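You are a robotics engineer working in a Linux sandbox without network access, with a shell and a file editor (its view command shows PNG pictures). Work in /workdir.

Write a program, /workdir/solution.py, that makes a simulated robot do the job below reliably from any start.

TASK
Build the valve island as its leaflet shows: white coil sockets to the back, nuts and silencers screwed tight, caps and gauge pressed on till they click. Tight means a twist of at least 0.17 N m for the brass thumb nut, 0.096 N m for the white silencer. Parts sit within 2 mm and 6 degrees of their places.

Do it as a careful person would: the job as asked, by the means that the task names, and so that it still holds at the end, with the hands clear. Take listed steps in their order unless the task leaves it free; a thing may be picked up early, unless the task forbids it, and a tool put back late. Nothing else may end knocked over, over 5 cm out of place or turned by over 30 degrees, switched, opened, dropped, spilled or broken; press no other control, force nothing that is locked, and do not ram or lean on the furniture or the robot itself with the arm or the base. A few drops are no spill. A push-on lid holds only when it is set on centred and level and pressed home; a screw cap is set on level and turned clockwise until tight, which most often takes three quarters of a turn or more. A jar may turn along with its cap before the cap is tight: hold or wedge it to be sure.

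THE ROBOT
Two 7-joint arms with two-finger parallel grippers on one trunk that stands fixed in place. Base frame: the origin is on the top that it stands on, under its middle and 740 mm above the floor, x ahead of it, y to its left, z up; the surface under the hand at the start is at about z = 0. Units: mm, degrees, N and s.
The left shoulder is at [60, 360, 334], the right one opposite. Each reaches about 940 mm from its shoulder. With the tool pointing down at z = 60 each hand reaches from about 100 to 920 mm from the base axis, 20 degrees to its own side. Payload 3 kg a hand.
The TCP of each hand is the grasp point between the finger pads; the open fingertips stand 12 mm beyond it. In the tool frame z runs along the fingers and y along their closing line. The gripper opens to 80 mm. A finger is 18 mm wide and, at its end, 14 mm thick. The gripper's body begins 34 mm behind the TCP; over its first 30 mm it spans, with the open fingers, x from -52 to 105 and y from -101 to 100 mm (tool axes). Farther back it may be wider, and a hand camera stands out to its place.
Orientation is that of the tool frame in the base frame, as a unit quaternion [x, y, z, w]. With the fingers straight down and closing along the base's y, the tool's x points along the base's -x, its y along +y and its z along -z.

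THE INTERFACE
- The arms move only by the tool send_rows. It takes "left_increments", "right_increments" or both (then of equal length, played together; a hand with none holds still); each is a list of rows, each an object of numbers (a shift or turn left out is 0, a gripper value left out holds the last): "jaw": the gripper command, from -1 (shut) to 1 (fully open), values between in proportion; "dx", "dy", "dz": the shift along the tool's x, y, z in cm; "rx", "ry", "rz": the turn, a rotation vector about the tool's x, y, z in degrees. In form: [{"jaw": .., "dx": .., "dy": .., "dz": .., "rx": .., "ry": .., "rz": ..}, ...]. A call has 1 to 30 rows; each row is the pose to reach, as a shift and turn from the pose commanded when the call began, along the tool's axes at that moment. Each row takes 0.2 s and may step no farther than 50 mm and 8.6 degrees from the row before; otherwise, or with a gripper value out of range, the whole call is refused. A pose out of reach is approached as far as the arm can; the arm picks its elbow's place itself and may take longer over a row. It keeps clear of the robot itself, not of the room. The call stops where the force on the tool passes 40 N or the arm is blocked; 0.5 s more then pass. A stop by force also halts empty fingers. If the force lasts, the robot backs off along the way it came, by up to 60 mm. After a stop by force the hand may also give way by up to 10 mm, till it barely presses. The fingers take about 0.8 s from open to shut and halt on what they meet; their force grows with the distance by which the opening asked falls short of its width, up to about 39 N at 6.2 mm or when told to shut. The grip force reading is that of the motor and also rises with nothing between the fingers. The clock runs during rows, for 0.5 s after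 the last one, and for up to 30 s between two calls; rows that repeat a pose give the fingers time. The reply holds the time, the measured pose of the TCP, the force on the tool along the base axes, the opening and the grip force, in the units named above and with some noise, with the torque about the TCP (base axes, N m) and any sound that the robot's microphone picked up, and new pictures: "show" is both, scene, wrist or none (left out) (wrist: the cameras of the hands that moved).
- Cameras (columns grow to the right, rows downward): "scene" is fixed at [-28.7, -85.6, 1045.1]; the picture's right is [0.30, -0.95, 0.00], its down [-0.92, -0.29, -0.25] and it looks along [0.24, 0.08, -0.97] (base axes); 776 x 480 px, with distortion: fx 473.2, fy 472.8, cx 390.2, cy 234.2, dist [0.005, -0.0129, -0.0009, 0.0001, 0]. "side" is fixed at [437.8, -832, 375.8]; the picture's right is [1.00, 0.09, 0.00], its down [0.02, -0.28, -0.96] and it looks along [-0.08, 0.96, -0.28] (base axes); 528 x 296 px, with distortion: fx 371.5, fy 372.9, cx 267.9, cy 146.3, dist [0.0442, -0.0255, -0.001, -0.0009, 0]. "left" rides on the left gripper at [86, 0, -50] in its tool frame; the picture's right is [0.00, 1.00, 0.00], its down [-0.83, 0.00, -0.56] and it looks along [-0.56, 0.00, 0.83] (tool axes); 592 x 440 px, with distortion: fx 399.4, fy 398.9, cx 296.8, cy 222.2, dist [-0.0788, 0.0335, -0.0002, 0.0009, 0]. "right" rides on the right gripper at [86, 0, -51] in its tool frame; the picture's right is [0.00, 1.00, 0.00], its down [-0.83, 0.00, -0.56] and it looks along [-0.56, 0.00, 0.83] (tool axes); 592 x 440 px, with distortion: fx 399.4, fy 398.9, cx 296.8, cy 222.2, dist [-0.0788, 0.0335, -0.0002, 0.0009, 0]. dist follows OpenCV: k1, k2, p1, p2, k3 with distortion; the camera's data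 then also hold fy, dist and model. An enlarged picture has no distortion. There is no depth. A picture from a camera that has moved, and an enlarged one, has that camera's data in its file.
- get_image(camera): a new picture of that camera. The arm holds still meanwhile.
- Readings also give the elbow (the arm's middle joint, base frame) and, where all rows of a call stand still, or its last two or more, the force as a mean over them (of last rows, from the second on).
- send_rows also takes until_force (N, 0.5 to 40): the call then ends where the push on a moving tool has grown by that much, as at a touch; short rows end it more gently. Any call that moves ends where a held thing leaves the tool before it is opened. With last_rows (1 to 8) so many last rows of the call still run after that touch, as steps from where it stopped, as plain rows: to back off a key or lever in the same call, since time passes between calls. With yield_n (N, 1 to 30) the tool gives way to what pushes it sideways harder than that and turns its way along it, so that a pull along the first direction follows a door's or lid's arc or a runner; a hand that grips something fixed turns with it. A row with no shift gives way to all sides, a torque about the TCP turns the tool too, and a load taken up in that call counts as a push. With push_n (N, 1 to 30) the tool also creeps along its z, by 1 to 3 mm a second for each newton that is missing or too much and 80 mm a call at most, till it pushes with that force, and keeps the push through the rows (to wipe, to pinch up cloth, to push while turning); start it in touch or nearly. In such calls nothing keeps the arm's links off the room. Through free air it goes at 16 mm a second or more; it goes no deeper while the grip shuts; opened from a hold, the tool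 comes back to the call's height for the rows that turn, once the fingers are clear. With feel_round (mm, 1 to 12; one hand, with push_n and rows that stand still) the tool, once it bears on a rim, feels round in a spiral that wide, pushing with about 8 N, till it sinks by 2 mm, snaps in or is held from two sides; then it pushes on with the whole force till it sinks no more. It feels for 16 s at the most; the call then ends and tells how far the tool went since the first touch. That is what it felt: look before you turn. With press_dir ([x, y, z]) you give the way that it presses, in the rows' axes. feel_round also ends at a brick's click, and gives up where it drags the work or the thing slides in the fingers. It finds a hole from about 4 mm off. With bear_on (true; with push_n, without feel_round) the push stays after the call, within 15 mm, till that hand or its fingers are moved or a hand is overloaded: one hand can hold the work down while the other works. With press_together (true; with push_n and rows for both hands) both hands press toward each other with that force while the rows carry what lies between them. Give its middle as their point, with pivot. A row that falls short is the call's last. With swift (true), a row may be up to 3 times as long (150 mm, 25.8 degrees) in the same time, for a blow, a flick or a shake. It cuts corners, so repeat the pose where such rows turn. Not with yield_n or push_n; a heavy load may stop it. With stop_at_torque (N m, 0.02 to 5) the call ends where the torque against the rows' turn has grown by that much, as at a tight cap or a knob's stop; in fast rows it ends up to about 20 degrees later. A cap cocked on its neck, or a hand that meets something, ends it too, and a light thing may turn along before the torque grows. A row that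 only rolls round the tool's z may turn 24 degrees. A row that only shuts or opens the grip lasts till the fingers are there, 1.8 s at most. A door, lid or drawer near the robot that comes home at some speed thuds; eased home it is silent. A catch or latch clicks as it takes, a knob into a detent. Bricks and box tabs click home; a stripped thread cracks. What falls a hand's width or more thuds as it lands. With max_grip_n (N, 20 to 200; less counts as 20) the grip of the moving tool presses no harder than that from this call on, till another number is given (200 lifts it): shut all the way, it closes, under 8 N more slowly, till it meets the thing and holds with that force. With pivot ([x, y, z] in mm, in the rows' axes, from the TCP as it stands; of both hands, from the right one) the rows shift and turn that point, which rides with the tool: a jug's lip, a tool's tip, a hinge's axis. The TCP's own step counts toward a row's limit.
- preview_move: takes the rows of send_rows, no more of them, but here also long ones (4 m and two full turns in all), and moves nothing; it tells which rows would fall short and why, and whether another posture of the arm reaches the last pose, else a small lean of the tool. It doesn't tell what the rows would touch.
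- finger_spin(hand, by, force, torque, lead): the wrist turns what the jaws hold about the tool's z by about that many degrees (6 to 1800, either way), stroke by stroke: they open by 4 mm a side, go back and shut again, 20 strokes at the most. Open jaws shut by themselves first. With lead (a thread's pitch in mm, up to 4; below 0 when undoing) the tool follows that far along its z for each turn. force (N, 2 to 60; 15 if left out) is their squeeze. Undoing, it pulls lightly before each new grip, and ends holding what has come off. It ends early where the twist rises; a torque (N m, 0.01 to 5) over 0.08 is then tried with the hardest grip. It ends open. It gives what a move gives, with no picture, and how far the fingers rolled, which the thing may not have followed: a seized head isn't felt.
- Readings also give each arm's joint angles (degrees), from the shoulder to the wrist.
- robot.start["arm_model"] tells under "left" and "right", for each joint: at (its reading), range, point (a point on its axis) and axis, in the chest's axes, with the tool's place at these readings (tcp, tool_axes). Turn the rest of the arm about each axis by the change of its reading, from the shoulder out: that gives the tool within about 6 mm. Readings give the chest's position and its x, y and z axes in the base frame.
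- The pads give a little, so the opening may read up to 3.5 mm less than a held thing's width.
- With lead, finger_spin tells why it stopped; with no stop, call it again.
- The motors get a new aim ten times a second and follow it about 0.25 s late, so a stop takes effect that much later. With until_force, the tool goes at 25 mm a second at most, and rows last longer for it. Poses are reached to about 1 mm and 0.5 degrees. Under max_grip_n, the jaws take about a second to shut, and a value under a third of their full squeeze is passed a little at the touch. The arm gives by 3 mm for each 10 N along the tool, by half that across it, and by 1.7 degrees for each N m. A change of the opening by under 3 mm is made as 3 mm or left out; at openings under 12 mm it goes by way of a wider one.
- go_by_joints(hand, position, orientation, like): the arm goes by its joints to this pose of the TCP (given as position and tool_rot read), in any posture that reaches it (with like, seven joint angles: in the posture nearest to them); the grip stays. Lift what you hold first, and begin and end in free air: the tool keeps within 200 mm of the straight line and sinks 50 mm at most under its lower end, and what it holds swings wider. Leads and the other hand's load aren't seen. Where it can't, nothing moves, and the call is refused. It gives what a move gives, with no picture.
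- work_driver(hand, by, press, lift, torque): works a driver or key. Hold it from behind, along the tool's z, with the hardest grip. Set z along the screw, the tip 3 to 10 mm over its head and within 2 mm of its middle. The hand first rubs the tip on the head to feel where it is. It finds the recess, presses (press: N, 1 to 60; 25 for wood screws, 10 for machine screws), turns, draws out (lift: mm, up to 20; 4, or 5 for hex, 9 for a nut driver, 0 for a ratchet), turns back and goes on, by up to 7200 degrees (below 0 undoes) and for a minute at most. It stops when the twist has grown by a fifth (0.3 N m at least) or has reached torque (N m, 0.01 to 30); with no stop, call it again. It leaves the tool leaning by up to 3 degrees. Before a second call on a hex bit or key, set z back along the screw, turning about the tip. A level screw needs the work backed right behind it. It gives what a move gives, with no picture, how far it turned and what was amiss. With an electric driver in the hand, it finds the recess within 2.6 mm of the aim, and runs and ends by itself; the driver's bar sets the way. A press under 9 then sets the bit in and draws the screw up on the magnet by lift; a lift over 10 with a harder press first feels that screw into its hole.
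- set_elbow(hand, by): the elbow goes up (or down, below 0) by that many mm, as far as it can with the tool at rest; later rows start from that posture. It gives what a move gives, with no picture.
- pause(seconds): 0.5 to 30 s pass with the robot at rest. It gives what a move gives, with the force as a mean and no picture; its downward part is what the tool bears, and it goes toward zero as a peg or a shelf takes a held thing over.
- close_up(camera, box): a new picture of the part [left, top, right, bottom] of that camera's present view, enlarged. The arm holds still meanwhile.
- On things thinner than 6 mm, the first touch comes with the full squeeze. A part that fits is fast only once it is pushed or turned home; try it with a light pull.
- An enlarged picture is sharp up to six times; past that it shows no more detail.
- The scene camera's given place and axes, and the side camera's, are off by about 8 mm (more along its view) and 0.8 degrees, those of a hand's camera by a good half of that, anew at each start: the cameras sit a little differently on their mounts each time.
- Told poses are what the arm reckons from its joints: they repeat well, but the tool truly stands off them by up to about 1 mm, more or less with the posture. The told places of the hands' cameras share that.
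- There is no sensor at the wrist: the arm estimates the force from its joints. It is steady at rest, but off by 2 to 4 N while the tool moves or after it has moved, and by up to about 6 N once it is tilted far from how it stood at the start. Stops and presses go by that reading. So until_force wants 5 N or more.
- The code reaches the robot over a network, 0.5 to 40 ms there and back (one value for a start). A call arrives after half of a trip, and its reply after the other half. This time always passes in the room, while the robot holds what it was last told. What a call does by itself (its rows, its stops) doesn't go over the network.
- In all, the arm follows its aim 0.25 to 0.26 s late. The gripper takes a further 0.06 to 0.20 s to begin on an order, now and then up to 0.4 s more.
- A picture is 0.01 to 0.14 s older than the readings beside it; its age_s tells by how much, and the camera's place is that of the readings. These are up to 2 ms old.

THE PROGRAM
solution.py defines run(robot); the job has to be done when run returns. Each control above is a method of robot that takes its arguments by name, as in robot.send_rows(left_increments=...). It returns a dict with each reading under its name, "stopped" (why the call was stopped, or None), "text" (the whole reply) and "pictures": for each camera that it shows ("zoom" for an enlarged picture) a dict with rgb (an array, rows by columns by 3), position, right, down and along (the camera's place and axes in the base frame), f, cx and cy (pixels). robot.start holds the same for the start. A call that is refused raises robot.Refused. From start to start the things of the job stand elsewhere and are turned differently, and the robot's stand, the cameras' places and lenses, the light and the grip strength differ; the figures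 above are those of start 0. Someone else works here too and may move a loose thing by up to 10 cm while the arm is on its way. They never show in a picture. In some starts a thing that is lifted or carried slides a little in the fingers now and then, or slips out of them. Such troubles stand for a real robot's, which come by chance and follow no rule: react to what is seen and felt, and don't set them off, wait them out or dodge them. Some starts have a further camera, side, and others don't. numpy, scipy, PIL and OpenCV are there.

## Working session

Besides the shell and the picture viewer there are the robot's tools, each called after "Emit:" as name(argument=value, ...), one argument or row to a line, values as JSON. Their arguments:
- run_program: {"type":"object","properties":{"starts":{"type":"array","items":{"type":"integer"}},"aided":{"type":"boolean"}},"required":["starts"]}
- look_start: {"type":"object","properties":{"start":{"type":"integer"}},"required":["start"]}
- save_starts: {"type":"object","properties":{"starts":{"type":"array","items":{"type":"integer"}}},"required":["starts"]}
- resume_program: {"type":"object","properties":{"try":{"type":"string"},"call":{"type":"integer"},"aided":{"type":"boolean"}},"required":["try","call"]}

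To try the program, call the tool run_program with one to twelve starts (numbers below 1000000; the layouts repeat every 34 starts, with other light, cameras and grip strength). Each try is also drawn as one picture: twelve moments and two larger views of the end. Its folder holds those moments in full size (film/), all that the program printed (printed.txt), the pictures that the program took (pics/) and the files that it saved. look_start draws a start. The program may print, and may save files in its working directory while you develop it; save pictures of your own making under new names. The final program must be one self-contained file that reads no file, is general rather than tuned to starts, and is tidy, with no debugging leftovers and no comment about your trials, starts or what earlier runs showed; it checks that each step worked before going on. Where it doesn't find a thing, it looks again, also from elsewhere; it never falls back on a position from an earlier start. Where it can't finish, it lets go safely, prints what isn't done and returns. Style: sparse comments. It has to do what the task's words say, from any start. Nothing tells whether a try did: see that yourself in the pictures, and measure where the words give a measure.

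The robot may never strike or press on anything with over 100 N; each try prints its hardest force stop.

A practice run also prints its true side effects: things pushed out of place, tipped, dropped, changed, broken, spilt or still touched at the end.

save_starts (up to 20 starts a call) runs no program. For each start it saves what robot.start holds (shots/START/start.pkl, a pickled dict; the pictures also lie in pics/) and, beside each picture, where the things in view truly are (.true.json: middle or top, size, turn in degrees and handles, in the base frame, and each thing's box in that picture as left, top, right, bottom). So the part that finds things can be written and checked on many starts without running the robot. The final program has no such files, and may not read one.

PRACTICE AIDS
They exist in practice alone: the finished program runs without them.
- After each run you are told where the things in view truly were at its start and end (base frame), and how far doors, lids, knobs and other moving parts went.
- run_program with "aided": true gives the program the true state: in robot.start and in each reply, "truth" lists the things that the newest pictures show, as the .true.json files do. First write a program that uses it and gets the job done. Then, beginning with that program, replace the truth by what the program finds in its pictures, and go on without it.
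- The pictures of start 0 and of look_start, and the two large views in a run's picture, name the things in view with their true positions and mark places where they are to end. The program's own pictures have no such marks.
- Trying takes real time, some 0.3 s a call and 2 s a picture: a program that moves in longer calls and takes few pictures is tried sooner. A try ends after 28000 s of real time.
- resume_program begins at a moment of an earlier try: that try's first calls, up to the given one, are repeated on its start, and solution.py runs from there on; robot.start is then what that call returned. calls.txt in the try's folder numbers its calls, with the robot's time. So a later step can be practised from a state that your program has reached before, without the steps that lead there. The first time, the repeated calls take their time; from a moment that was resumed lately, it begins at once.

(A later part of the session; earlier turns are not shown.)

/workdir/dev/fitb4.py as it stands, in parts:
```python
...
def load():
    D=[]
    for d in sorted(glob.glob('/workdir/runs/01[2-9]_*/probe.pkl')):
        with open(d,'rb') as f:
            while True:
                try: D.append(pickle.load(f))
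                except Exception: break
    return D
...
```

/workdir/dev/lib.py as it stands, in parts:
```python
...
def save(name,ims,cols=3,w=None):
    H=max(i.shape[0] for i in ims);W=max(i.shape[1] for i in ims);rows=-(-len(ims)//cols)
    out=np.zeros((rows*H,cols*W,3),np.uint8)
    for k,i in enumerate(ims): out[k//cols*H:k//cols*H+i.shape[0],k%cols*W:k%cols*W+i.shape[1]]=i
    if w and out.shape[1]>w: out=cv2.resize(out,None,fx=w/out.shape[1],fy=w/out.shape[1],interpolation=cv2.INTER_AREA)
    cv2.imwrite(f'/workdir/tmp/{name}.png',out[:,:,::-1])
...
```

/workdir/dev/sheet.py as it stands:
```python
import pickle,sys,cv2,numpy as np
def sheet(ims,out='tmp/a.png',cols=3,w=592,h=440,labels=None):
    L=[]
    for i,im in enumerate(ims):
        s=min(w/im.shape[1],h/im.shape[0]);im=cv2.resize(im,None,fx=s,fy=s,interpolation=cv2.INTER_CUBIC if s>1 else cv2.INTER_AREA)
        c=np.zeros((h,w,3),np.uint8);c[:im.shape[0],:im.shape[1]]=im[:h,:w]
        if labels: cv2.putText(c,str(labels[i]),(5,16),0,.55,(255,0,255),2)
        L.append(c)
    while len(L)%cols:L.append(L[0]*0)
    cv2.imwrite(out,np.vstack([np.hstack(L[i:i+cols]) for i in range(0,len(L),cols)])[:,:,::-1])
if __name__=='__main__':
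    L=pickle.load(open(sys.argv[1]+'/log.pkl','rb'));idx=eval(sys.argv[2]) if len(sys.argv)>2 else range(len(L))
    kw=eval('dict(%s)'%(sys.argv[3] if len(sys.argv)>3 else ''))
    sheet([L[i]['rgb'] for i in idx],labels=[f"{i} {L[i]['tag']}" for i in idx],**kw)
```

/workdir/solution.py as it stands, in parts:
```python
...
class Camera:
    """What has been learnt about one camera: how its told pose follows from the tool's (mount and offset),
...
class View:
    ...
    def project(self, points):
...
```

Emit:
run_program(
  starts=[262,263,264,265,266,267,268,269,270,271,272,273],
)

```text
start 262: the program ran to its end; ended at 1855 s after 1239 calls; force stops 0; side effects: none; picture: runs/019_start262/film.png
truly, at the start (base frame, mm): orange seal plate middle [399.0, 599.0, 17.0], turned -105.0 degrees; orange seal plate middle [385.0, 548.0, 17.0], turned -105.0 degrees; orange seal plate middle [371.0, 498.0, 17.0], turned -105.0 degrees; orange seal plate middle [358.0, 448.0, 17.0], turned -105.0 degrees; blue valve middle [265.0, 450.0, 35.0], turned 23.0 degrees; red valve middle [127.0, 648.0, 35.0], turned 10.0 degrees; green valve middle [382.0, 294.0, 35.0], turned 115.0 degrees; black blanking block middle [273.0, 556.0, 16.0], turned 146.0 degrees; clamp bar middle [446.0, 505.0, 18.0], turned -105.0 degrees; solenoid coil middle [229.0, 35.0, 14.0], turned -162.0 degrees; solenoid coil middle [297.0, 23.0, 14.0], turned -71.0 degrees; solenoid coil middle [206.0, -75.0, 14.0], turned -47.0 degrees; brass thumb nut middle [54.0, 171.0, 8.0], turned -64.0 degrees; brass thumb nut middle [75.0, 81.0, 8.0], turned -143.0 degrees; yellow coil cap middle [333.0, 68.0, 7.0], turned -161.0 degrees; yellow coil cap middle [367.0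, -39.0, 7.0], turned 64.0 degrees
truly, at the end (base frame, mm): orange seal plate middle [293.0, 281.0, 31.0], turned -89.0 degrees; orange seal plate middle [293.0, 248.0, 31.0], turned -90.0 degrees; orange seal plate middle [293.0, 213.0, 31.0], turned -90.0 degrees; orange seal plate middle [293.0, 179.0, 30.0], turned -90.0 degrees; blue valve middle [293.0, 281.0, 68.0], turned -90.0 degrees; red valve middle [293.0, 247.0, 68.0], turned -89.0 degrees; green valve middle [293.0, 179.0, 67.0], turned -90.0 degrees; black blanking block middle [293.0, 213.0, 49.0], turned 89.0 degrees; clamp bar middle [278.0, 230.0, 69.0], turned 90.0 degrees; solenoid coil middle [311.0, 281.0, 79.0], turned -90.0 degrees; solenoid coil middle [311.0, 247.0, 79.0], turned -91.0 degrees; solenoid coil middle [310.0, 179.0, 79.0], turned -90.0 degrees; brass thumb nut middle [278.0, 318.0, 80.0], turned 16.0 degrees; brass thumb nut middle [278.0, 142.0, 80.0], turned -175.0 degrees; yellow coil cap middle [306.0, 248.0, 100.0], turned 169.0 degrees; yellow coil cap middle [306.0, 281.0, 100.0], turned 153.0 degrees
nut: the hand met something at the nut

start 263: the program ran to its end; ended at 2000 s after 1271 calls; force stops 1, the hardest at 40 N; side effects: none; picture: runs/019_start263/film.png
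truly, at the start (base frame, mm): orange seal plate middle [360.0, 279.0, 17.0], turned -106.0 degrees; orange seal plate middle [346.0, 229.0, 17.0], turned -106.0 degrees; orange seal plate middle [332.0, 179.0, 17.0], turned -106.0 degrees; orange seal plate middle [318.0, 129.0, 17.0], turned -106.0 degrees; blue valve middle [221.0, 306.0, 35.0], turned 127.0 degrees; red valve middle [222.0, 177.0, 35.0], turned 12.0 degrees; green valve middle [113.0, 31.0, 35.0], turned 78.0 degrees; black blanking block middle [415.0, 380.0, 16.0], turned -124.0 degrees; clamp bar middle [406.0, 185.0, 18.0], turned -106.0 degrees; solenoid coil middle [224.0, -144.0, 14.0], turned -88.0 degrees; solenoid coil middle [242.0, -321.0, 14.0], turned -114.0 degrees; solenoid coil middle [325.0, -470.0, 14.0], turned -33.0 degrees; brass thumb nut middle [162.0, -51.0, 8.0], turned -15.0 degrees; brass thumb nut middle [211.0, -371.0, 8.0], turned -136.0 degrees; yellow coil cap middle [134.0, -162.0, 7.0], turned -15.0 degrees; yellow coil cap middle [318.0, -246.0, 7.0], turned 93.0 degrees
truly, at the end (base frame, mm): orange seal plate middle [293.0, -53.0, 31.0], turned -90.0 degrees; orange seal plate middle [293.0, -19.0, 31.0], turned -90.0 degrees; orange seal plate middle [293.0, -121.0, 30.0], turned -90.0 degrees; orange seal plate middle [293.0, -87.0, 31.0], turned -90.0 degrees; blue valve middle [293.0, -19.0, 67.0], turned -90.0 degrees; red valve middle [293.0, -53.0, 67.0], turned -91.0 degrees; green valve middle [293.0, -121.0, 67.0], turned -90.0 degrees; black blanking block middle [293.0, -87.0, 49.0], turned 90.0 degrees; clamp bar middle [278.0, -69.0, 69.0], turned 90.0 degrees; solenoid coil middle [311.0, -121.0, 79.0], turned -90.0 degrees; solenoid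 coil middle [311.0, -20.0, 79.0], turned -90.0 degrees; solenoid coil middle [310.0, -53.0, 79.0], turned -90.0 degrees; brass thumb nut middle [278.0, 18.0, 80.0], turned -150.0 degrees; brass thumb nut middle [278.0, -158.0, 80.0], turned 166.0 degrees; yellow coil cap middle [306.0, -19.0, 100.0], turned -15.0 degrees; yellow coil cap middle [306.0, -53.0, 100.0], turned 108.0 degrees
green valve: the green valve slipped out of the fingers
cap: the hand met something at the cap

start 264: the program ran to its end; ended at 1820 s after 1149 calls; force stops 0; side effects: none; picture: runs/019_start264/film.png
truly, at the start (base frame, mm): orange seal plate middle [280.0, 262.0, 17.0], turned -85.0 degrees; orange seal plate middle [284.0, 210.0, 17.0], turned -85.0 degrees; orange seal plate middle [289.0, 158.0, 17.0], turned -85.0 degrees; orange seal plate middle [294.0, 106.0, 17.0], turned -85.0 degrees; blue valve middle [323.0, 342.0, 35.0], turned -19.0 degrees; red valve middle [432.0, -27.0, 35.0], turned -172.0 degrees; green valve middle [90.0, 41.0, 35.0], turned 82.0 degrees; black blanking block middle [35.0, 161.0, 16.0], turned 171.0 degrees; clamp bar middle [356.0, 190.0, 18.0], turned -85.0 degrees; solenoid coil middle [189.0, -209.0, 14.0], turned -103.0 degrees; solenoid coil middle [277.0, -270.0, 14.0], turned -125.0 degrees; solenoid coil middle [185.0, -273.0, 14.0], turned -76.0 degrees; brass thumb nut middle [436.0, -125.0, 8.0], turned -154.0 degrees; brass thumb nut middle [122.0, -204.0, 8.0], turned 167.0 degrees; yellow coil cap middle [350.0, -83.0, 7.0], turned -128.0 degrees; yellow coil cap middle [350.0, -351.0, 7.0], turned 96.0 degrees
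truly, at the end (base frame, mm): orange seal plate middle [293.0, -121.0, 30.0], turned -90.0 degrees; orange seal plate middle [293.0, -87.0, 31.0], turned -90.0 degrees; orange seal plate middle [293.0, -53.0, 31.0], turned -90.0 degrees; orange seal plate middle [293.0, -19.0, 31.0], turned -91.0 degrees; blue valve middle [293.0, -19.0, 68.0], turned -89.0 degrees; red valve middle [293.0, -53.0, 68.0], turned -90.0 degrees; green valve middle [293.0, -121.0, 67.0], turned -91.0 degrees; black blanking block middle [293.0, -87.0, 49.0], turned -90.0 degrees; clamp bar middle [278.0, -70.0, 69.0], turned 90.0 degrees; solenoid coil middle [311.0, -19.0, 79.0], turned -91.0 degrees; solenoid coil middle [310.0, -53.0, 79.0], turned -90.0 degrees; solenoid coil middle [311.0, -121.0, 79.0], turned -91.0 degrees; brass thumb nut middle [278.0, 18.0, 80.0], turned -137.0 degrees; brass thumb nut middle [278.0, -158.0, 80.0], turned -45.0 degrees; yellow coil cap middle [306.0, -19.0, 100.0], turned -143.0 degrees; yellow coil cap middle [306.0, -53.0, 100.0], turned 112.0 degrees

start 265: the program ran to its end; ended at 1820 s after 1020 calls; force stops 0; side effects: none; picture: runs/019_start265/film.png
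truly, at the start (base frame, mm): orange seal plate middle [354.0, 418.0, 17.0], turned -86.0 degrees; orange seal plate middle [357.0, 366.0, 17.0], turned -86.0 degrees; orange seal plate middle [361.0, 315.0, 17.0], turned -86.0 degrees; orange seal plate middle [364.0, 263.0, 17.0], turned -86.0 degrees; blue valve middle [277.0, 230.0, 35.0], turned -11.0 degrees; red valve middle [204.0, 396.0, 35.0], turned 38.0 degrees; green valve middle [88.0, 210.0, 35.0], turned -174.0 degrees; black blanking block middle [419.0, 109.0, 16.0], turned 13.0 degrees; clamp bar middle [429.0, 345.0, 18.0], turned -86.0 degrees; solenoid coil middle [388.0, -20.0, 14.0], turned -19.0 degrees; solenoid coil middle [339.0, -160.0, 14.0], turned -119.0 degrees; solenoid coil middle [433.0, -298.0, 14.0], turned 91.0 degrees; brass thumb nut middle [469.0, 18.0, 8.0], turned -34.0 degrees; brass thumb nut middle [250.0, -163.0, 8.0], turned 103.0 degrees; yellow coil cap middle [381.0, -97.0, 7.0], turned -15.0 degrees; yellow coil cap middle [290.0, -259.0, 7.0], turned 127.0 degrees
truly, at the end (base frame, mm): orange seal plate middle [293.0, 13.0, 31.0], turned -90.0 degrees; orange seal plate middle [293.0, 47.0, 31.0], turned 89.0 degrees; orange seal plate middle [293.0, 81.0, 31.0], turned 90.0 degrees; orange seal plate middle [293.0, -21.0, 30.0], turned -90.0 degrees; blue valve middle [293.0, 81.0, 68.0], turned -89.0 degrees; red valve middle [293.0, 47.0, 68.0], turned -90.0 degrees; green valve middle [293.0, -21.0, 67.0], turned -89.0 degrees; black blanking block middle [293.0, 13.0, 49.0], turned 90.0 degrees; clamp bar middle [278.0, 30.0, 69.0], turned 90.0 degrees; solenoid coil middle [310.0, 82.0, 79.0], turned -91.0 degrees; solenoid coil middle [310.0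, 47.0, 79.0], turned -90.0 degrees; solenoid coil middle [311.0, -21.0, 79.0], turned -90.0 degrees; brass thumb nut middle [278.0, 118.0, 80.0], turned 56.0 degrees; brass thumb nut middle [278.0, -58.0, 80.0], turned 80.0 degrees; yellow coil cap middle [306.0, 81.0, 100.0], turned -15.0 degrees; yellow coil cap middle [306.0, 47.0, 100.0], turned -172.0 degrees
block: the block is not where it was
red valve: no way to set the red valve down

start 266: the program ran to its end; ended at 2143 s after 1453 calls; force stops 2, the hardest at 40 N; side effects: none; picture: runs/019_start266/film.png
truly, at the start (base frame, mm): orange seal plate middle [388.0, 327.0, 17.0], turned -99.0 degrees; orange seal plate middle [380.0, 276.0, 17.0], turned -99.0 degrees; orange seal plate middle [372.0, 224.0, 17.0], turned -99.0 degrees; orange seal plate middle [364.0, 173.0, 17.0], turned -99.0 degrees; blue valve middle [414.0, -9.0, 35.0], turned -70.0 degrees; red valve middle [165.0, -118.0, 35.0], turned -103.0 degrees; green valve middle [94.0, 209.0, 35.0], turned 53.0 degrees; black blanking block middle [209.0, 106.0, 16.0], turned -79.0 degrees; clamp bar middle [445.0, 239.0, 18.0], turned -99.0 degrees; solenoid coil middle [276.0, -255.0, 14.0], turned 152.0 degrees; solenoid coil middle [190.0, -261.0, 14.0], turned -94.0 degrees; solenoid coil middle [301.0, -388.0, 14.0], turned -86.0 degrees; brass thumb nut middle [418.0, -71.0, 8.0], turned 1.0 degrees; brass thumb nut middle [199.0, -324.0, 8.0], turned -77.0 degrees; yellow coil cap middle [121.0, -168.0, 7.0], turned 13.0 degrees; yellow coil cap middle [350.0, -347.0, 7.0], turned 90.0 degrees
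truly, at the end (base frame, mm): orange seal plate middle [293.0, -121.0, 30.0], turned -90.0 degrees; orange seal plate middle [293.0, -87.0, 31.0], turned -90.0 degrees; orange seal plate middle [293.0, -53.0, 31.0], turned -90.0 degrees; orange seal plate middle [293.0, -19.0, 31.0], turned -89.0 degrees; blue valve middle [293.0, -19.0, 68.0], turned -90.0 degrees; red valve middle [293.0, -53.0, 68.0], turned -90.0 degrees; green valve middle [293.0, -121.0, 67.0], turned -90.0 degrees; black blanking block middle [293.0, -87.0, 49.0], turned -89.0 degrees; clamp bar middle [278.0, -70.0, 69.0], turned 90.0 degrees; solenoid coil middle [310.0, -53.0, 79.0], turned -90.0 degrees; solenoid coil middle [311.0, -121.0, 79.0], turned -89.0 degrees; solenoid coil middle [310.0, -19.0, 79.0], turned -90.0 degrees; brass thumb nut middle [278.0, 18.0, 80.0], turned 78.0 degrees; brass thumb nut middle [278.0, -158.0, 80.0], turned -101.0 degrees; yellow coil cap middle [306.0, -19.0, 100.0], turned 14.0 degrees; yellow coil cap middle [306.0, -121.0, 100.0], turned 90.0 degrees
silencer: the arm was stopped on its way
Putting the silencer down: the silencer slipped out of the fingers
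silencer: the silencer does not go in
silencer: the silencer is not where it was
gauge: the hand met something at the gauge

start 267: the program ran to its end; ended at 1377 s after 809 calls; force stops 0; side effects: none; picture: runs/019_start267/film.png
truly, at the start (base frame, mm): orange seal plate middle [312.0, 684.0, 17.0], turned -89.0 degrees; orange seal plate middle [313.0, 632.0, 17.0], turned -89.0 degrees; orange seal plate middle [315.0, 580.0, 17.0], turned -89.0 degrees; orange seal plate middle [316.0, 528.0, 17.0], turned -89.0 degrees; blue valve middle [141.0, 684.0, 35.0], turned -75.0 degrees; red valve middle [225.0, 523.0, 35.0], turned -64.0 degrees; green valve middle [297.0, 794.0, 35.0], turned -172.0 degrees; black blanking block middle [450.0, 621.0, 16.0], turned 159.0 degrees; clamp bar middle [384.0, 608.0, 18.0], turned -89.0 degrees; solenoid coil middle [369.0, 297.0, 14.0], turned 18.0 degrees; solenoid coil middle [168.0, 46.0, 14.0], turned -78.0 degrees; solenoid coil middle [348.0, -28.0, 14.0], turned 42.0 degrees; brass thumb nut middle [214.0, 289.0, 8.0], turned -3.0 degrees; brass thumb nut middle [311.0, 137.0, 8.0], turned 123.0 degrees; yellow coil cap middle [423.0, 294.0, 7.0], turned 85.0 degrees; yellow coil cap middle [269.0, 35.0, 7.0], turned -46.0 degrees
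truly, at the end (base frame, mm): orange seal plate middle [293.0, 381.0, 31.0], turned -90.0 degrees; orange seal plate middle [293.0, 347.0, 31.0], turned -90.0 degrees; orange seal plate middle [293.0, 313.0, 31.0], turned -90.0 degrees; orange seal plate middle [293.0, 279.0, 31.0], turned -90.0 degrees; blue valve middle [293.0, 381.0, 68.0], turned -90.0 degrees; red valve middle [293.0, 347.0, 68.0], turned -89.0 degrees; green valve middle [293.0, 279.0, 68.0], turned -90.0 degrees; black blanking block middle [293.0, 313.0, 49.0], turned 91.0 degrees; clamp bar middle [313.0, 117.0, 21.0], turned 102.0 degrees; solenoid coil middle [220.0, -39.0, 14.0], turned -135.0 degrees; solenoid coil middle [168.0, 46.0, 14.0], turned -79.0 degrees; solenoid coil middle [348.0, -28.0, 14.0], turned 42.0 degrees; brass thumb nut middle [421.0, 220.0, 8.0], turned 179.0 degrees; brass thumb nut middle [311.0, 137.0, 8.0], turned 123.0 degrees; yellow coil cap middle [423.0, 294.0, 7.0], turned 85.0 degrees; yellow coil cap middle [202.0, 48.0, 7.0], turned -15.0 degrees
block: the block slipped out of the fingers
bar: the bar slipped out of the fingers
bar: the bar was not gripped
bar: the bar was not gripped
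bar: the bar was not gripped
bar: the bar is not where it was
No bar was found.
Not done: bar, nut, nut, nut, coil, coil, coil, cap, cap, cap, silencer, silencer, gauge

start 268: the program ran to its end; ended at 1802 s after 984 calls; force stops 0; side effects: none; picture: runs/019_start268/film.png
truly, at the start (base frame, mm): orange seal plate middle [342.0, 473.0, 17.0], turned -80.0 degrees; orange seal plate middle [351.0, 421.0, 17.0], turned -80.0 degrees; orange seal plate middle [360.0, 370.0, 17.0], turned -80.0 degrees; orange seal plate middle [369.0, 319.0, 17.0], turned -80.0 degrees; blue valve middle [232.0, 311.0, 35.0], turned -94.0 degrees; red valve middle [104.0, 591.0, 35.0], turned 155.0 degrees; green valve middle [332.0, 625.0, 35.0], turned -167.0 degrees; black blanking block middle [176.0, 217.0, 16.0], turned 153.0 degrees; clamp bar middle [425.0, 408.0, 18.0], turned -80.0 degrees; solenoid coil middle [225.0, -28.0, 14.0], turned -66.0 degrees; solenoid coil middle [223.0, -97.0, 14.0], turned -130.0 degrees; solenoid coil middle [345.0, -255.0, 14.0], turned 166.0 degrees; brass thumb nut middle [356.0, 24.0, 8.0], turned 88.0 degrees; brass thumb nut middle [214.0, -212.0, 8.0], turned 138.0 degrees; yellow coil cap middle [159.0, -35.0, 7.0], turned 111.0 degrees; yellow coil cap middle [355.0, -121.0, 7.0], turned 68.0 degrees
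truly, at the end (base frame, mm): orange seal plate middle [293.0, 113.0, 31.0], turned -89.0 degrees; orange seal plate middle [293.0, 79.0, 30.0], turned -90.0 degrees; orange seal plate middle [293.0, 147.0, 31.0], turned 90.0 degrees; orange seal plate middle [293.0, 181.0, 31.0], turned 90.0 degrees; blue valve middle [293.0, 181.0, 68.0], turned -90.0 degrees; red valve middle [293.0, 147.0, 68.0], turned -91.0 degrees; green valve middle [293.0, 79.0, 67.0], turned -90.0 degrees; black blanking block middle [293.0, 113.0, 49.0], turned -90.0 degrees; clamp bar middle [278.0, 130.0, 69.0], turned 90.0 degrees; solenoid coil middle [311.0, 79.0, 79.0], turned -90.0 degrees; solenoid coil middle [311.0, 181.0, 79.0], turned -90.0 degrees; solenoid coil middle [311.0, 147.0, 79.0], turned -90.0 degrees; brass thumb nut middle [278.0, 218.0, 81.0], turned -2.0 degrees; brass thumb nut middle [278.0, 42.0, 80.0], turned 156.0 degrees; yellow coil cap middle [306.0, 79.0, 100.0], turned -9.0 degrees; yellow coil cap middle [306.0, 147.0, 100.0], turned 84.0 degrees

start 269: the program ran to its end; ended at 1747 s after 946 calls; force stops 0; side effects: none; picture: runs/019_start269/film.png
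truly, at the start (base frame, mm): orange seal plate middle [348.0, 439.0, 17.0], turned -90.0 degrees; orange seal plate middle [349.0, 387.0, 17.0], turned -90.0 degrees; orange seal plate middle [349.0, 335.0, 17.0], turned -90.0 degrees; orange seal plate middle [350.0, 283.0, 17.0], turned -90.0 degrees; blue valve middle [255.0, 432.0, 35.0], turned -171.0 degrees; red valve middle [395.0, 8.0, 35.0], turned 131.0 degrees; green valve middle [129.0, 195.0, 35.0], turned -107.0 degrees; black blanking block middle [515.0, 396.0, 16.0], turned -41.0 degrees; clamp bar middle [419.0, 361.0, 18.0], turned -90.0 degrees; solenoid coil middle [418.0, -106.0, 14.0], turned -111.0 degrees; solenoid coil middle [170.0, -200.0, 14.0], turned -88.0 degrees; solenoid coil middle [289.0, -353.0, 14.0], turned 75.0 degrees; brass thumb nut middle [433.0, -49.0, 8.0], turned 69.0 degrees; brass thumb nut middle [309.0, -154.0, 8.0], turned 78.0 degrees; yellow coil cap middle [356.0, -179.0, 7.0], turned -43.0 degrees; yellow coil cap middle [278.0, -222.0, 7.0], turned 112.0 degrees
truly, at the end (base frame, mm): orange seal plate middle [293.0, -21.0, 30.0], turned -90.0 degrees; orange seal plate middle [293.0, 13.0, 31.0], turned -90.0 degrees; orange seal plate middle [293.0, 47.0, 30.0], turned -90.0 degrees; orange seal plate middle [293.0, 81.0, 30.0], turned -91.0 degrees; blue valve middle [293.0, 81.0, 67.0], turned -90.0 degrees; red valve middle [293.0, 47.0, 67.0], turned -90.0 degrees; green valve middle [293.0, -21.0, 67.0], turned -90.0 degrees; black blanking block middle [293.0, 13.0, 49.0], turned -90.0 degrees; clamp bar middle [278.0, 31.0, 69.0], turned 90.0 degrees; solenoid coil middle [310.0, 81.0, 79.0], turned -90.0 degrees; solenoid coil middle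 [311.0, 47.0, 79.0], turned -90.0 degrees; solenoid coil middle [311.0, -22.0, 79.0], turned -90.0 degrees; brass thumb nut middle [278.0, 118.0, 80.0], turned 76.0 degrees; brass thumb nut middle [278.0, -58.0, 80.0], turned 114.0 degrees; yellow coil cap middle [306.0, -21.0, 100.0], turned 46.0 degrees; yellow coil cap middle [306.0, 47.0, 100.0], turned 158.0 degrees

start 270: the program ran to its end; ended at 1802 s after 1110 calls; force stops 0; side effects: none; picture: runs/019_start270/film.png
truly, at the start (base frame, mm): orange seal plate middle [325.0, 534.0, 17.0], turned -87.0 degrees; orange seal plate middle [329.0, 482.0, 17.0], turned -87.0 degrees; orange seal plate middle [332.0, 430.0, 17.0], turned -87.0 degrees; orange seal plate middle [335.0, 378.0, 17.0], turned -87.0 degrees; blue valve middle [494.0, 444.0, 35.0], turned 54.0 degrees; red valve middle [237.0, 409.0, 35.0], turned 153.0 degrees; green valve middle [182.0, 248.0, 35.0], turned 20.0 degrees; black blanking block middle [388.0, 90.0, 16.0], turned 130.0 degrees; clamp bar middle [400.0, 460.0, 18.0], turned -87.0 degrees; solenoid coil middle [258.0, -66.0, 14.0], turned -110.0 degrees; solenoid coil middle [302.0, -117.0, 14.0], turned -129.0 degrees; solenoid coil middle [182.0, -166.0, 14.0], turned -107.0 degrees; brass thumb nut middle [170.0, 17.0, 8.0], turned -123.0 degrees; brass thumb nut middle [163.0, -43.0, 8.0], turned 73.0 degrees; yellow coil cap middle [418.0, 32.0, 7.0], turned -137.0 degrees; yellow coil cap middle [359.0, -51.0, 7.0], turned 58.0 degrees
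truly, at the end (base frame, mm): orange seal plate middle [293.0, 147.0, 31.0], turned 91.0 degrees; orange seal plate middle [293.0, 113.0, 31.0], turned 90.0 degrees; orange seal plate middle [293.0, 79.0, 30.0], turned -89.0 degrees; orange seal plate middle [293.0, 181.0, 31.0], turned -90.0 degrees; blue valve middle [293.0, 181.0, 68.0], turned -90.0 degrees; red valve middle [293.0, 147.0, 68.0], turned -90.0 degrees; green valve middle [293.0, 79.0, 67.0], turned -90.0 degrees; black blanking block middle [293.0, 113.0, 49.0], turned -90.0 degrees; clamp bar middle [278.0, 129.0, 69.0], turned 90.0 degrees; solenoid coil middle [311.0, 181.0, 79.0], turned -90.0 degrees; solenoid coil middle [311.0, 148.0, 79.0], turned -90.0 degrees; solenoid coil middle [311.0, 79.0, 79.0], turned -89.0 degrees; brass thumb nut middle [278.0, 218.0, 80.0], turned -113.0 degrees; brass thumb nut middle [278.0, 42.0, 80.0], turned -4.0 degrees; yellow coil cap middle [306.0, 181.0, 100.0], turned -62.0 degrees; yellow coil cap middle [306.0, 147.0, 100.0], turned 133.0 degrees
seal: no way to set the seal down

start 271: the program ran to its end; ended at 1776 s after 1388 calls; force stops 0; side effects: none; picture: runs/019_start271/film.png
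truly, at the start (base frame, mm): orange seal plate middle [363.0, 402.0, 17.0], turned -92.0 degrees; orange seal plate middle [362.0, 350.0, 17.0], turned -92.0 degrees; orange seal plate middle [360.0, 298.0, 17.0], turned -92.0 degrees; orange seal plate middle [359.0, 246.0, 17.0], turned -92.0 degrees; blue valve middle [165.0, 62.0, 35.0], turned 124.0 degrees; red valve middle [432.0, 30.0, 35.0], turned -40.0 degrees; green valve middle [135.0, 234.0, 35.0], turned 75.0 degrees; black blanking block middle [162.0, 144.0, 16.0], turned -3.0 degrees; clamp bar middle [431.0, 322.0, 18.0], turned -92.0 degrees; solenoid coil middle [203.0, -156.0, 14.0], turned 150.0 degrees; solenoid coil middle [247.0, -213.0, 14.0], turned -62.0 degrees; solenoid coil middle [248.0, -288.0, 14.0], turned 106.0 degrees; brass thumb nut middle [395.0, 142.0, 8.0], turned -69.0 degrees; brass thumb nut middle [300.0, -150.0, 8.0], turned -28.0 degrees; yellow coil cap middle [437.0, -28.0, 7.0], turned 63.0 degrees; yellow coil cap middle [334.0, -271.0, 7.0], turned 62.0 degrees
truly, at the end (base frame, mm): orange seal plate middle [293.0, -21.0, 30.0], turned 91.0 degrees; orange seal plate middle [293.0, 13.0, 31.0], turned -90.0 degrees; orange seal plate middle [293.0, 47.0, 31.0], turned -90.0 degrees; orange seal plate middle [293.0, 81.0, 31.0], turned -90.0 degrees; blue valve middle [293.0, 81.0, 68.0], turned -90.0 degrees; red valve middle [293.0, 47.0, 68.0], turned -90.0 degrees; green valve middle [293.0, -21.0, 67.0], turned -91.0 degrees; black blanking block middle [293.0, 13.0, 49.0], turned -91.0 degrees; clamp bar middle [278.0, 30.0, 69.0], turned 90.0 degrees; solenoid coil middle [311.0, 47.0, 79.0], turned -90.0 degrees; solenoid coil middle [311.0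, 81.0, 79.0], turned -90.0 degrees; solenoid coil middle [311.0, -21.0, 79.0], turned -90.0 degrees; brass thumb nut middle [278.0, 118.0, 80.0], turned 21.0 degrees; brass thumb nut middle [278.0, -58.0, 80.0], turned -29.0 degrees; yellow coil cap middle [306.0, 81.0, 100.0], turned 93.0 degrees; yellow coil cap middle [306.0, 47.0, 100.0], turned 124.0 degrees
green valve: the hand met something at the green valve

start 272: the program ran to its end; ended at 1959 s after 1827 calls; force stops 1, the hardest at 40 N; side effects: none; picture: runs/019_start272/film.png
truly, at the start (base frame, mm): orange seal plate middle [358.0, 360.0, 17.0], turned -89.0 degrees; orange seal plate middle [359.0, 308.0, 17.0], turned -89.0 degrees; orange seal plate middle [359.0, 256.0, 17.0], turned -89.0 degrees; orange seal plate middle [360.0, 204.0, 17.0], turned -89.0 degrees; blue valve middle [426.0, 49.0, 35.0], turned -60.0 degrees; red valve middle [191.0, 319.0, 35.0], turned 173.0 degrees; green valve middle [162.0, 233.0, 35.0], turned 72.0 degrees; black blanking block middle [507.0, 326.0, 16.0], turned -5.0 degrees; clamp bar middle [429.0, 283.0, 18.0], turned -89.0 degrees; solenoid coil middle [156.0, -100.0, 14.0], turned -110.0 degrees; solenoid coil middle [354.0, -178.0, 14.0], turned -125.0 degrees; solenoid coil middle [189.0, -304.0, 14.0], turned -111.0 degrees; brass thumb nut middle [140.0, -215.0, 8.0], turned -133.0 degrees; brass thumb nut middle [240.0, -207.0, 8.0], turned 43.0 degrees; yellow coil cap middle [203.0, -59.0, 7.0], turned 40.0 degrees; yellow coil cap middle [288.0, -224.0, 7.0], turned 79.0 degrees
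truly, at the end (base frame, mm): orange seal plate middle [293.0, -21.0, 30.0], turned -90.0 degrees; orange seal plate middle [293.0, 13.0, 31.0], turned 90.0 degrees; orange seal plate middle [293.0, 47.0, 31.0], turned -90.0 degrees; orange seal plate middle [293.0, 81.0, 31.0], turned -89.0 degrees; blue valve middle [293.0, 81.0, 68.0], turned -90.0 degrees; red valve middle [293.0, 47.0, 68.0], turned -90.0 degrees; green valve middle [293.0, -21.0, 67.0], turned -90.0 degrees; black blanking block middle [293.0, 13.0, 49.0], turned -90.0 degrees; clamp bar middle [278.0, 30.0, 69.0], turned 90.0 degrees; solenoid coil middle [311.0, 46.0, 79.0], turned -90.0 degrees; solenoid coil middle [311.0, 81.0, 79.0], turned -90.0 degrees; solenoid coil middle [310.0, -21.0, 79.0], turned -91.0 degrees; brass thumb nut middle [278.0, -58.0, 80.0], turned -121.0 degrees; brass thumb nut middle [278.0, 118.0, 80.0], turned 133.0 degrees; yellow coil cap middle [306.0, 81.0, 100.0], turned 55.0 degrees; yellow coil cap middle [306.0, 47.0, 100.0], turned 79.0 degrees
Clearing the way: the nut was not gripped
nut: the nut is not where it was
nut: the nut could not be turned (the force on the tool passed its limit at 40 N (the readings are from after the stop); the commanded pose is now the measured one)

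start 273: the program ran to its end; ended at 1880 s after 1005 calls; force stops 0; side effects: none; picture: runs/019_start273/film.png
truly, at the start (base frame, mm): orange seal plate middle [357.0, 367.0, 17.0], turned -105.0 degrees; orange seal plate middle [343.0, 317.0, 17.0], turned -105.0 degrees; orange seal plate middle [330.0, 266.0, 17.0], turned -105.0 degrees; orange seal plate middle [316.0, 216.0, 17.0], turned -105.0 degrees; blue valve middle [90.0, 176.0, 35.0], turned 2.0 degrees; red valve middle [581.0, 301.0, 35.0], turned 44.0 degrees; green valve middle [133.0, 64.0, 35.0], turned 137.0 degrees; black blanking block middle [231.0, 402.0, 16.0], turned 105.0 degrees; clamp bar middle [404.0, 274.0, 18.0], turned -105.0 degrees; solenoid coil middle [180.0, -58.0, 14.0], turned -57.0 degrees; solenoid coil middle [291.0, -215.0, 14.0], turned -118.0 degrees; solenoid coil middle [286.0, -398.0, 14.0], turned 135.0 degrees; brass thumb nut middle [428.0, 48.0, 8.0], turned -78.0 degrees; brass thumb nut middle [132.0, -115.0, 8.0], turned -59.0 degrees; yellow coil cap middle [409.0, -55.0, 7.0], turned -116.0 degrees; yellow coil cap middle [283.0, -172.0, 7.0], turned -104.0 degrees
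truly, at the end (base frame, mm): orange seal plate middle [293.0, -21.0, 30.0], turned -90.0 degrees; orange seal plate middle [293.0, 13.0, 31.0], turned -90.0 degrees; orange seal plate middle [293.0, 47.0, 31.0], turned -90.0 degrees; orange seal plate middle [293.0, 81.0, 31.0], turned -89.0 degrees; blue valve middle [293.0, 81.0, 68.0], turned -90.0 degrees; red valve middle [293.0, 47.0, 68.0], turned -90.0 degrees; green valve middle [293.0, -21.0, 67.0], turned -90.0 degrees; black blanking block middle [293.0, 13.0, 49.0], turned 90.0 degrees; clamp bar middle [278.0, 29.0, 69.0], turned -90.0 degrees; solenoid coil middle [311.0, -20.0, 79.0], turned -90.0 degrees; solenoid coil middle [311.0, 81.0, 79.0], turned -90.0 degrees; solenoid coil middle [311.0, 48.0, 79.0], turned -91.0 degrees; brass thumb nut middle [278.0, 118.0, 81.0], turned -13.0 degrees; brass thumb nut middle [278.0, -58.0, 80.0], turned -90.0 degrees; yellow coil cap middle [306.0, 81.0, 100.0], turned -73.0 degrees; yellow coil cap middle [306.0, -21.0, 100.0], turned -132.0 degrees
silencer: the silencer does not go in
```

```bash
cd /workdir/dev; cat > t180.py <<'E'
from lib import *
ims=[]
for s in range(262,274):
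    fs=sorted(glob.glob(f'/workdir/runs/019_start{s}/pics/*[th].png'),key=lambda x:int(os.path.basename(x).split('_')[0]))
    fs=[f for f in fs if 'left' in f or 'right' in f]
    im=cv2.imread(fs[-1])[:,:,::-1].copy();cv2.putText(im,f'{s} '+os.path.basename(fs[-1]),(3,20),0,.7,(255,255,0),2);ims.append(im)
save('a',ims,4,w=2000)
print(sorted(os.listdir('/workdir/runs/019_start262/film')))
ims=[]
Y={262:230,263:-70,264:-70,265:30,266:-70,267:330,268:130,269:30,270:130,271:30,272:30,273:30}
for s in range(262,274):
    f=sorted(glob.glob(f'/workdir/runs/019_start{s}/film/*.png'))[-1];im=cv2.imread(f)[:,:,::-1].copy()
    p=json.load(open(glob.glob(f'/workdir/runs/019_start{s}/pics/000_scene.json')[0]));p['rgb']=cv2.imread(f'/workdir/runs/019_start{s}/pics/000_scene.png')[:,:,::-1].copy()
    c=View(p,Camera()).project(np.array([293.,Y[s],50]))*im.shape[1]/p['rgb'].shape[1];z=3*p['rgb'].shape[1]/im.shape[1]
    im=cv2.warpAffine(im,np.float32([[z,0,300-z*c[0]],[0,z,170-z*c[1]]]),(600,340),flags=cv2.INTER_CUBIC);cv2.putText(im,f'{s}',(3,20),0,.7,(255,255,0),2);ims.append(im)
save('b',ims,3)
E
rm -f ../tmp/a.png ../tmp/b.png; timeout 100 python3 t180.py; cmp ../solution.py ../runs/019_start262/solution.py && echo same
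```

```text
['00_0s.png', '01_36s.png', '02_92s.png', '03_171s.png', '04_268s.png', '05_369s.png', '06_571s.png', '07_831s.png', '08_1121s.png', '09_1314s.png', '10_1632s.png', '11_1855s.png']
same
```

```bash
cd /workdir; cmp solution.py tmp/solution_019.py && echo same; ls -la tmp/a.png tmp/b.png
```

```text
same
-rw-r--r-- 1 agent agent 2963488 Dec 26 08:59 tmp/a.png
-rw-r--r-- 1 agent agent 2080762 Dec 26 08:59 tmp/b.png
```

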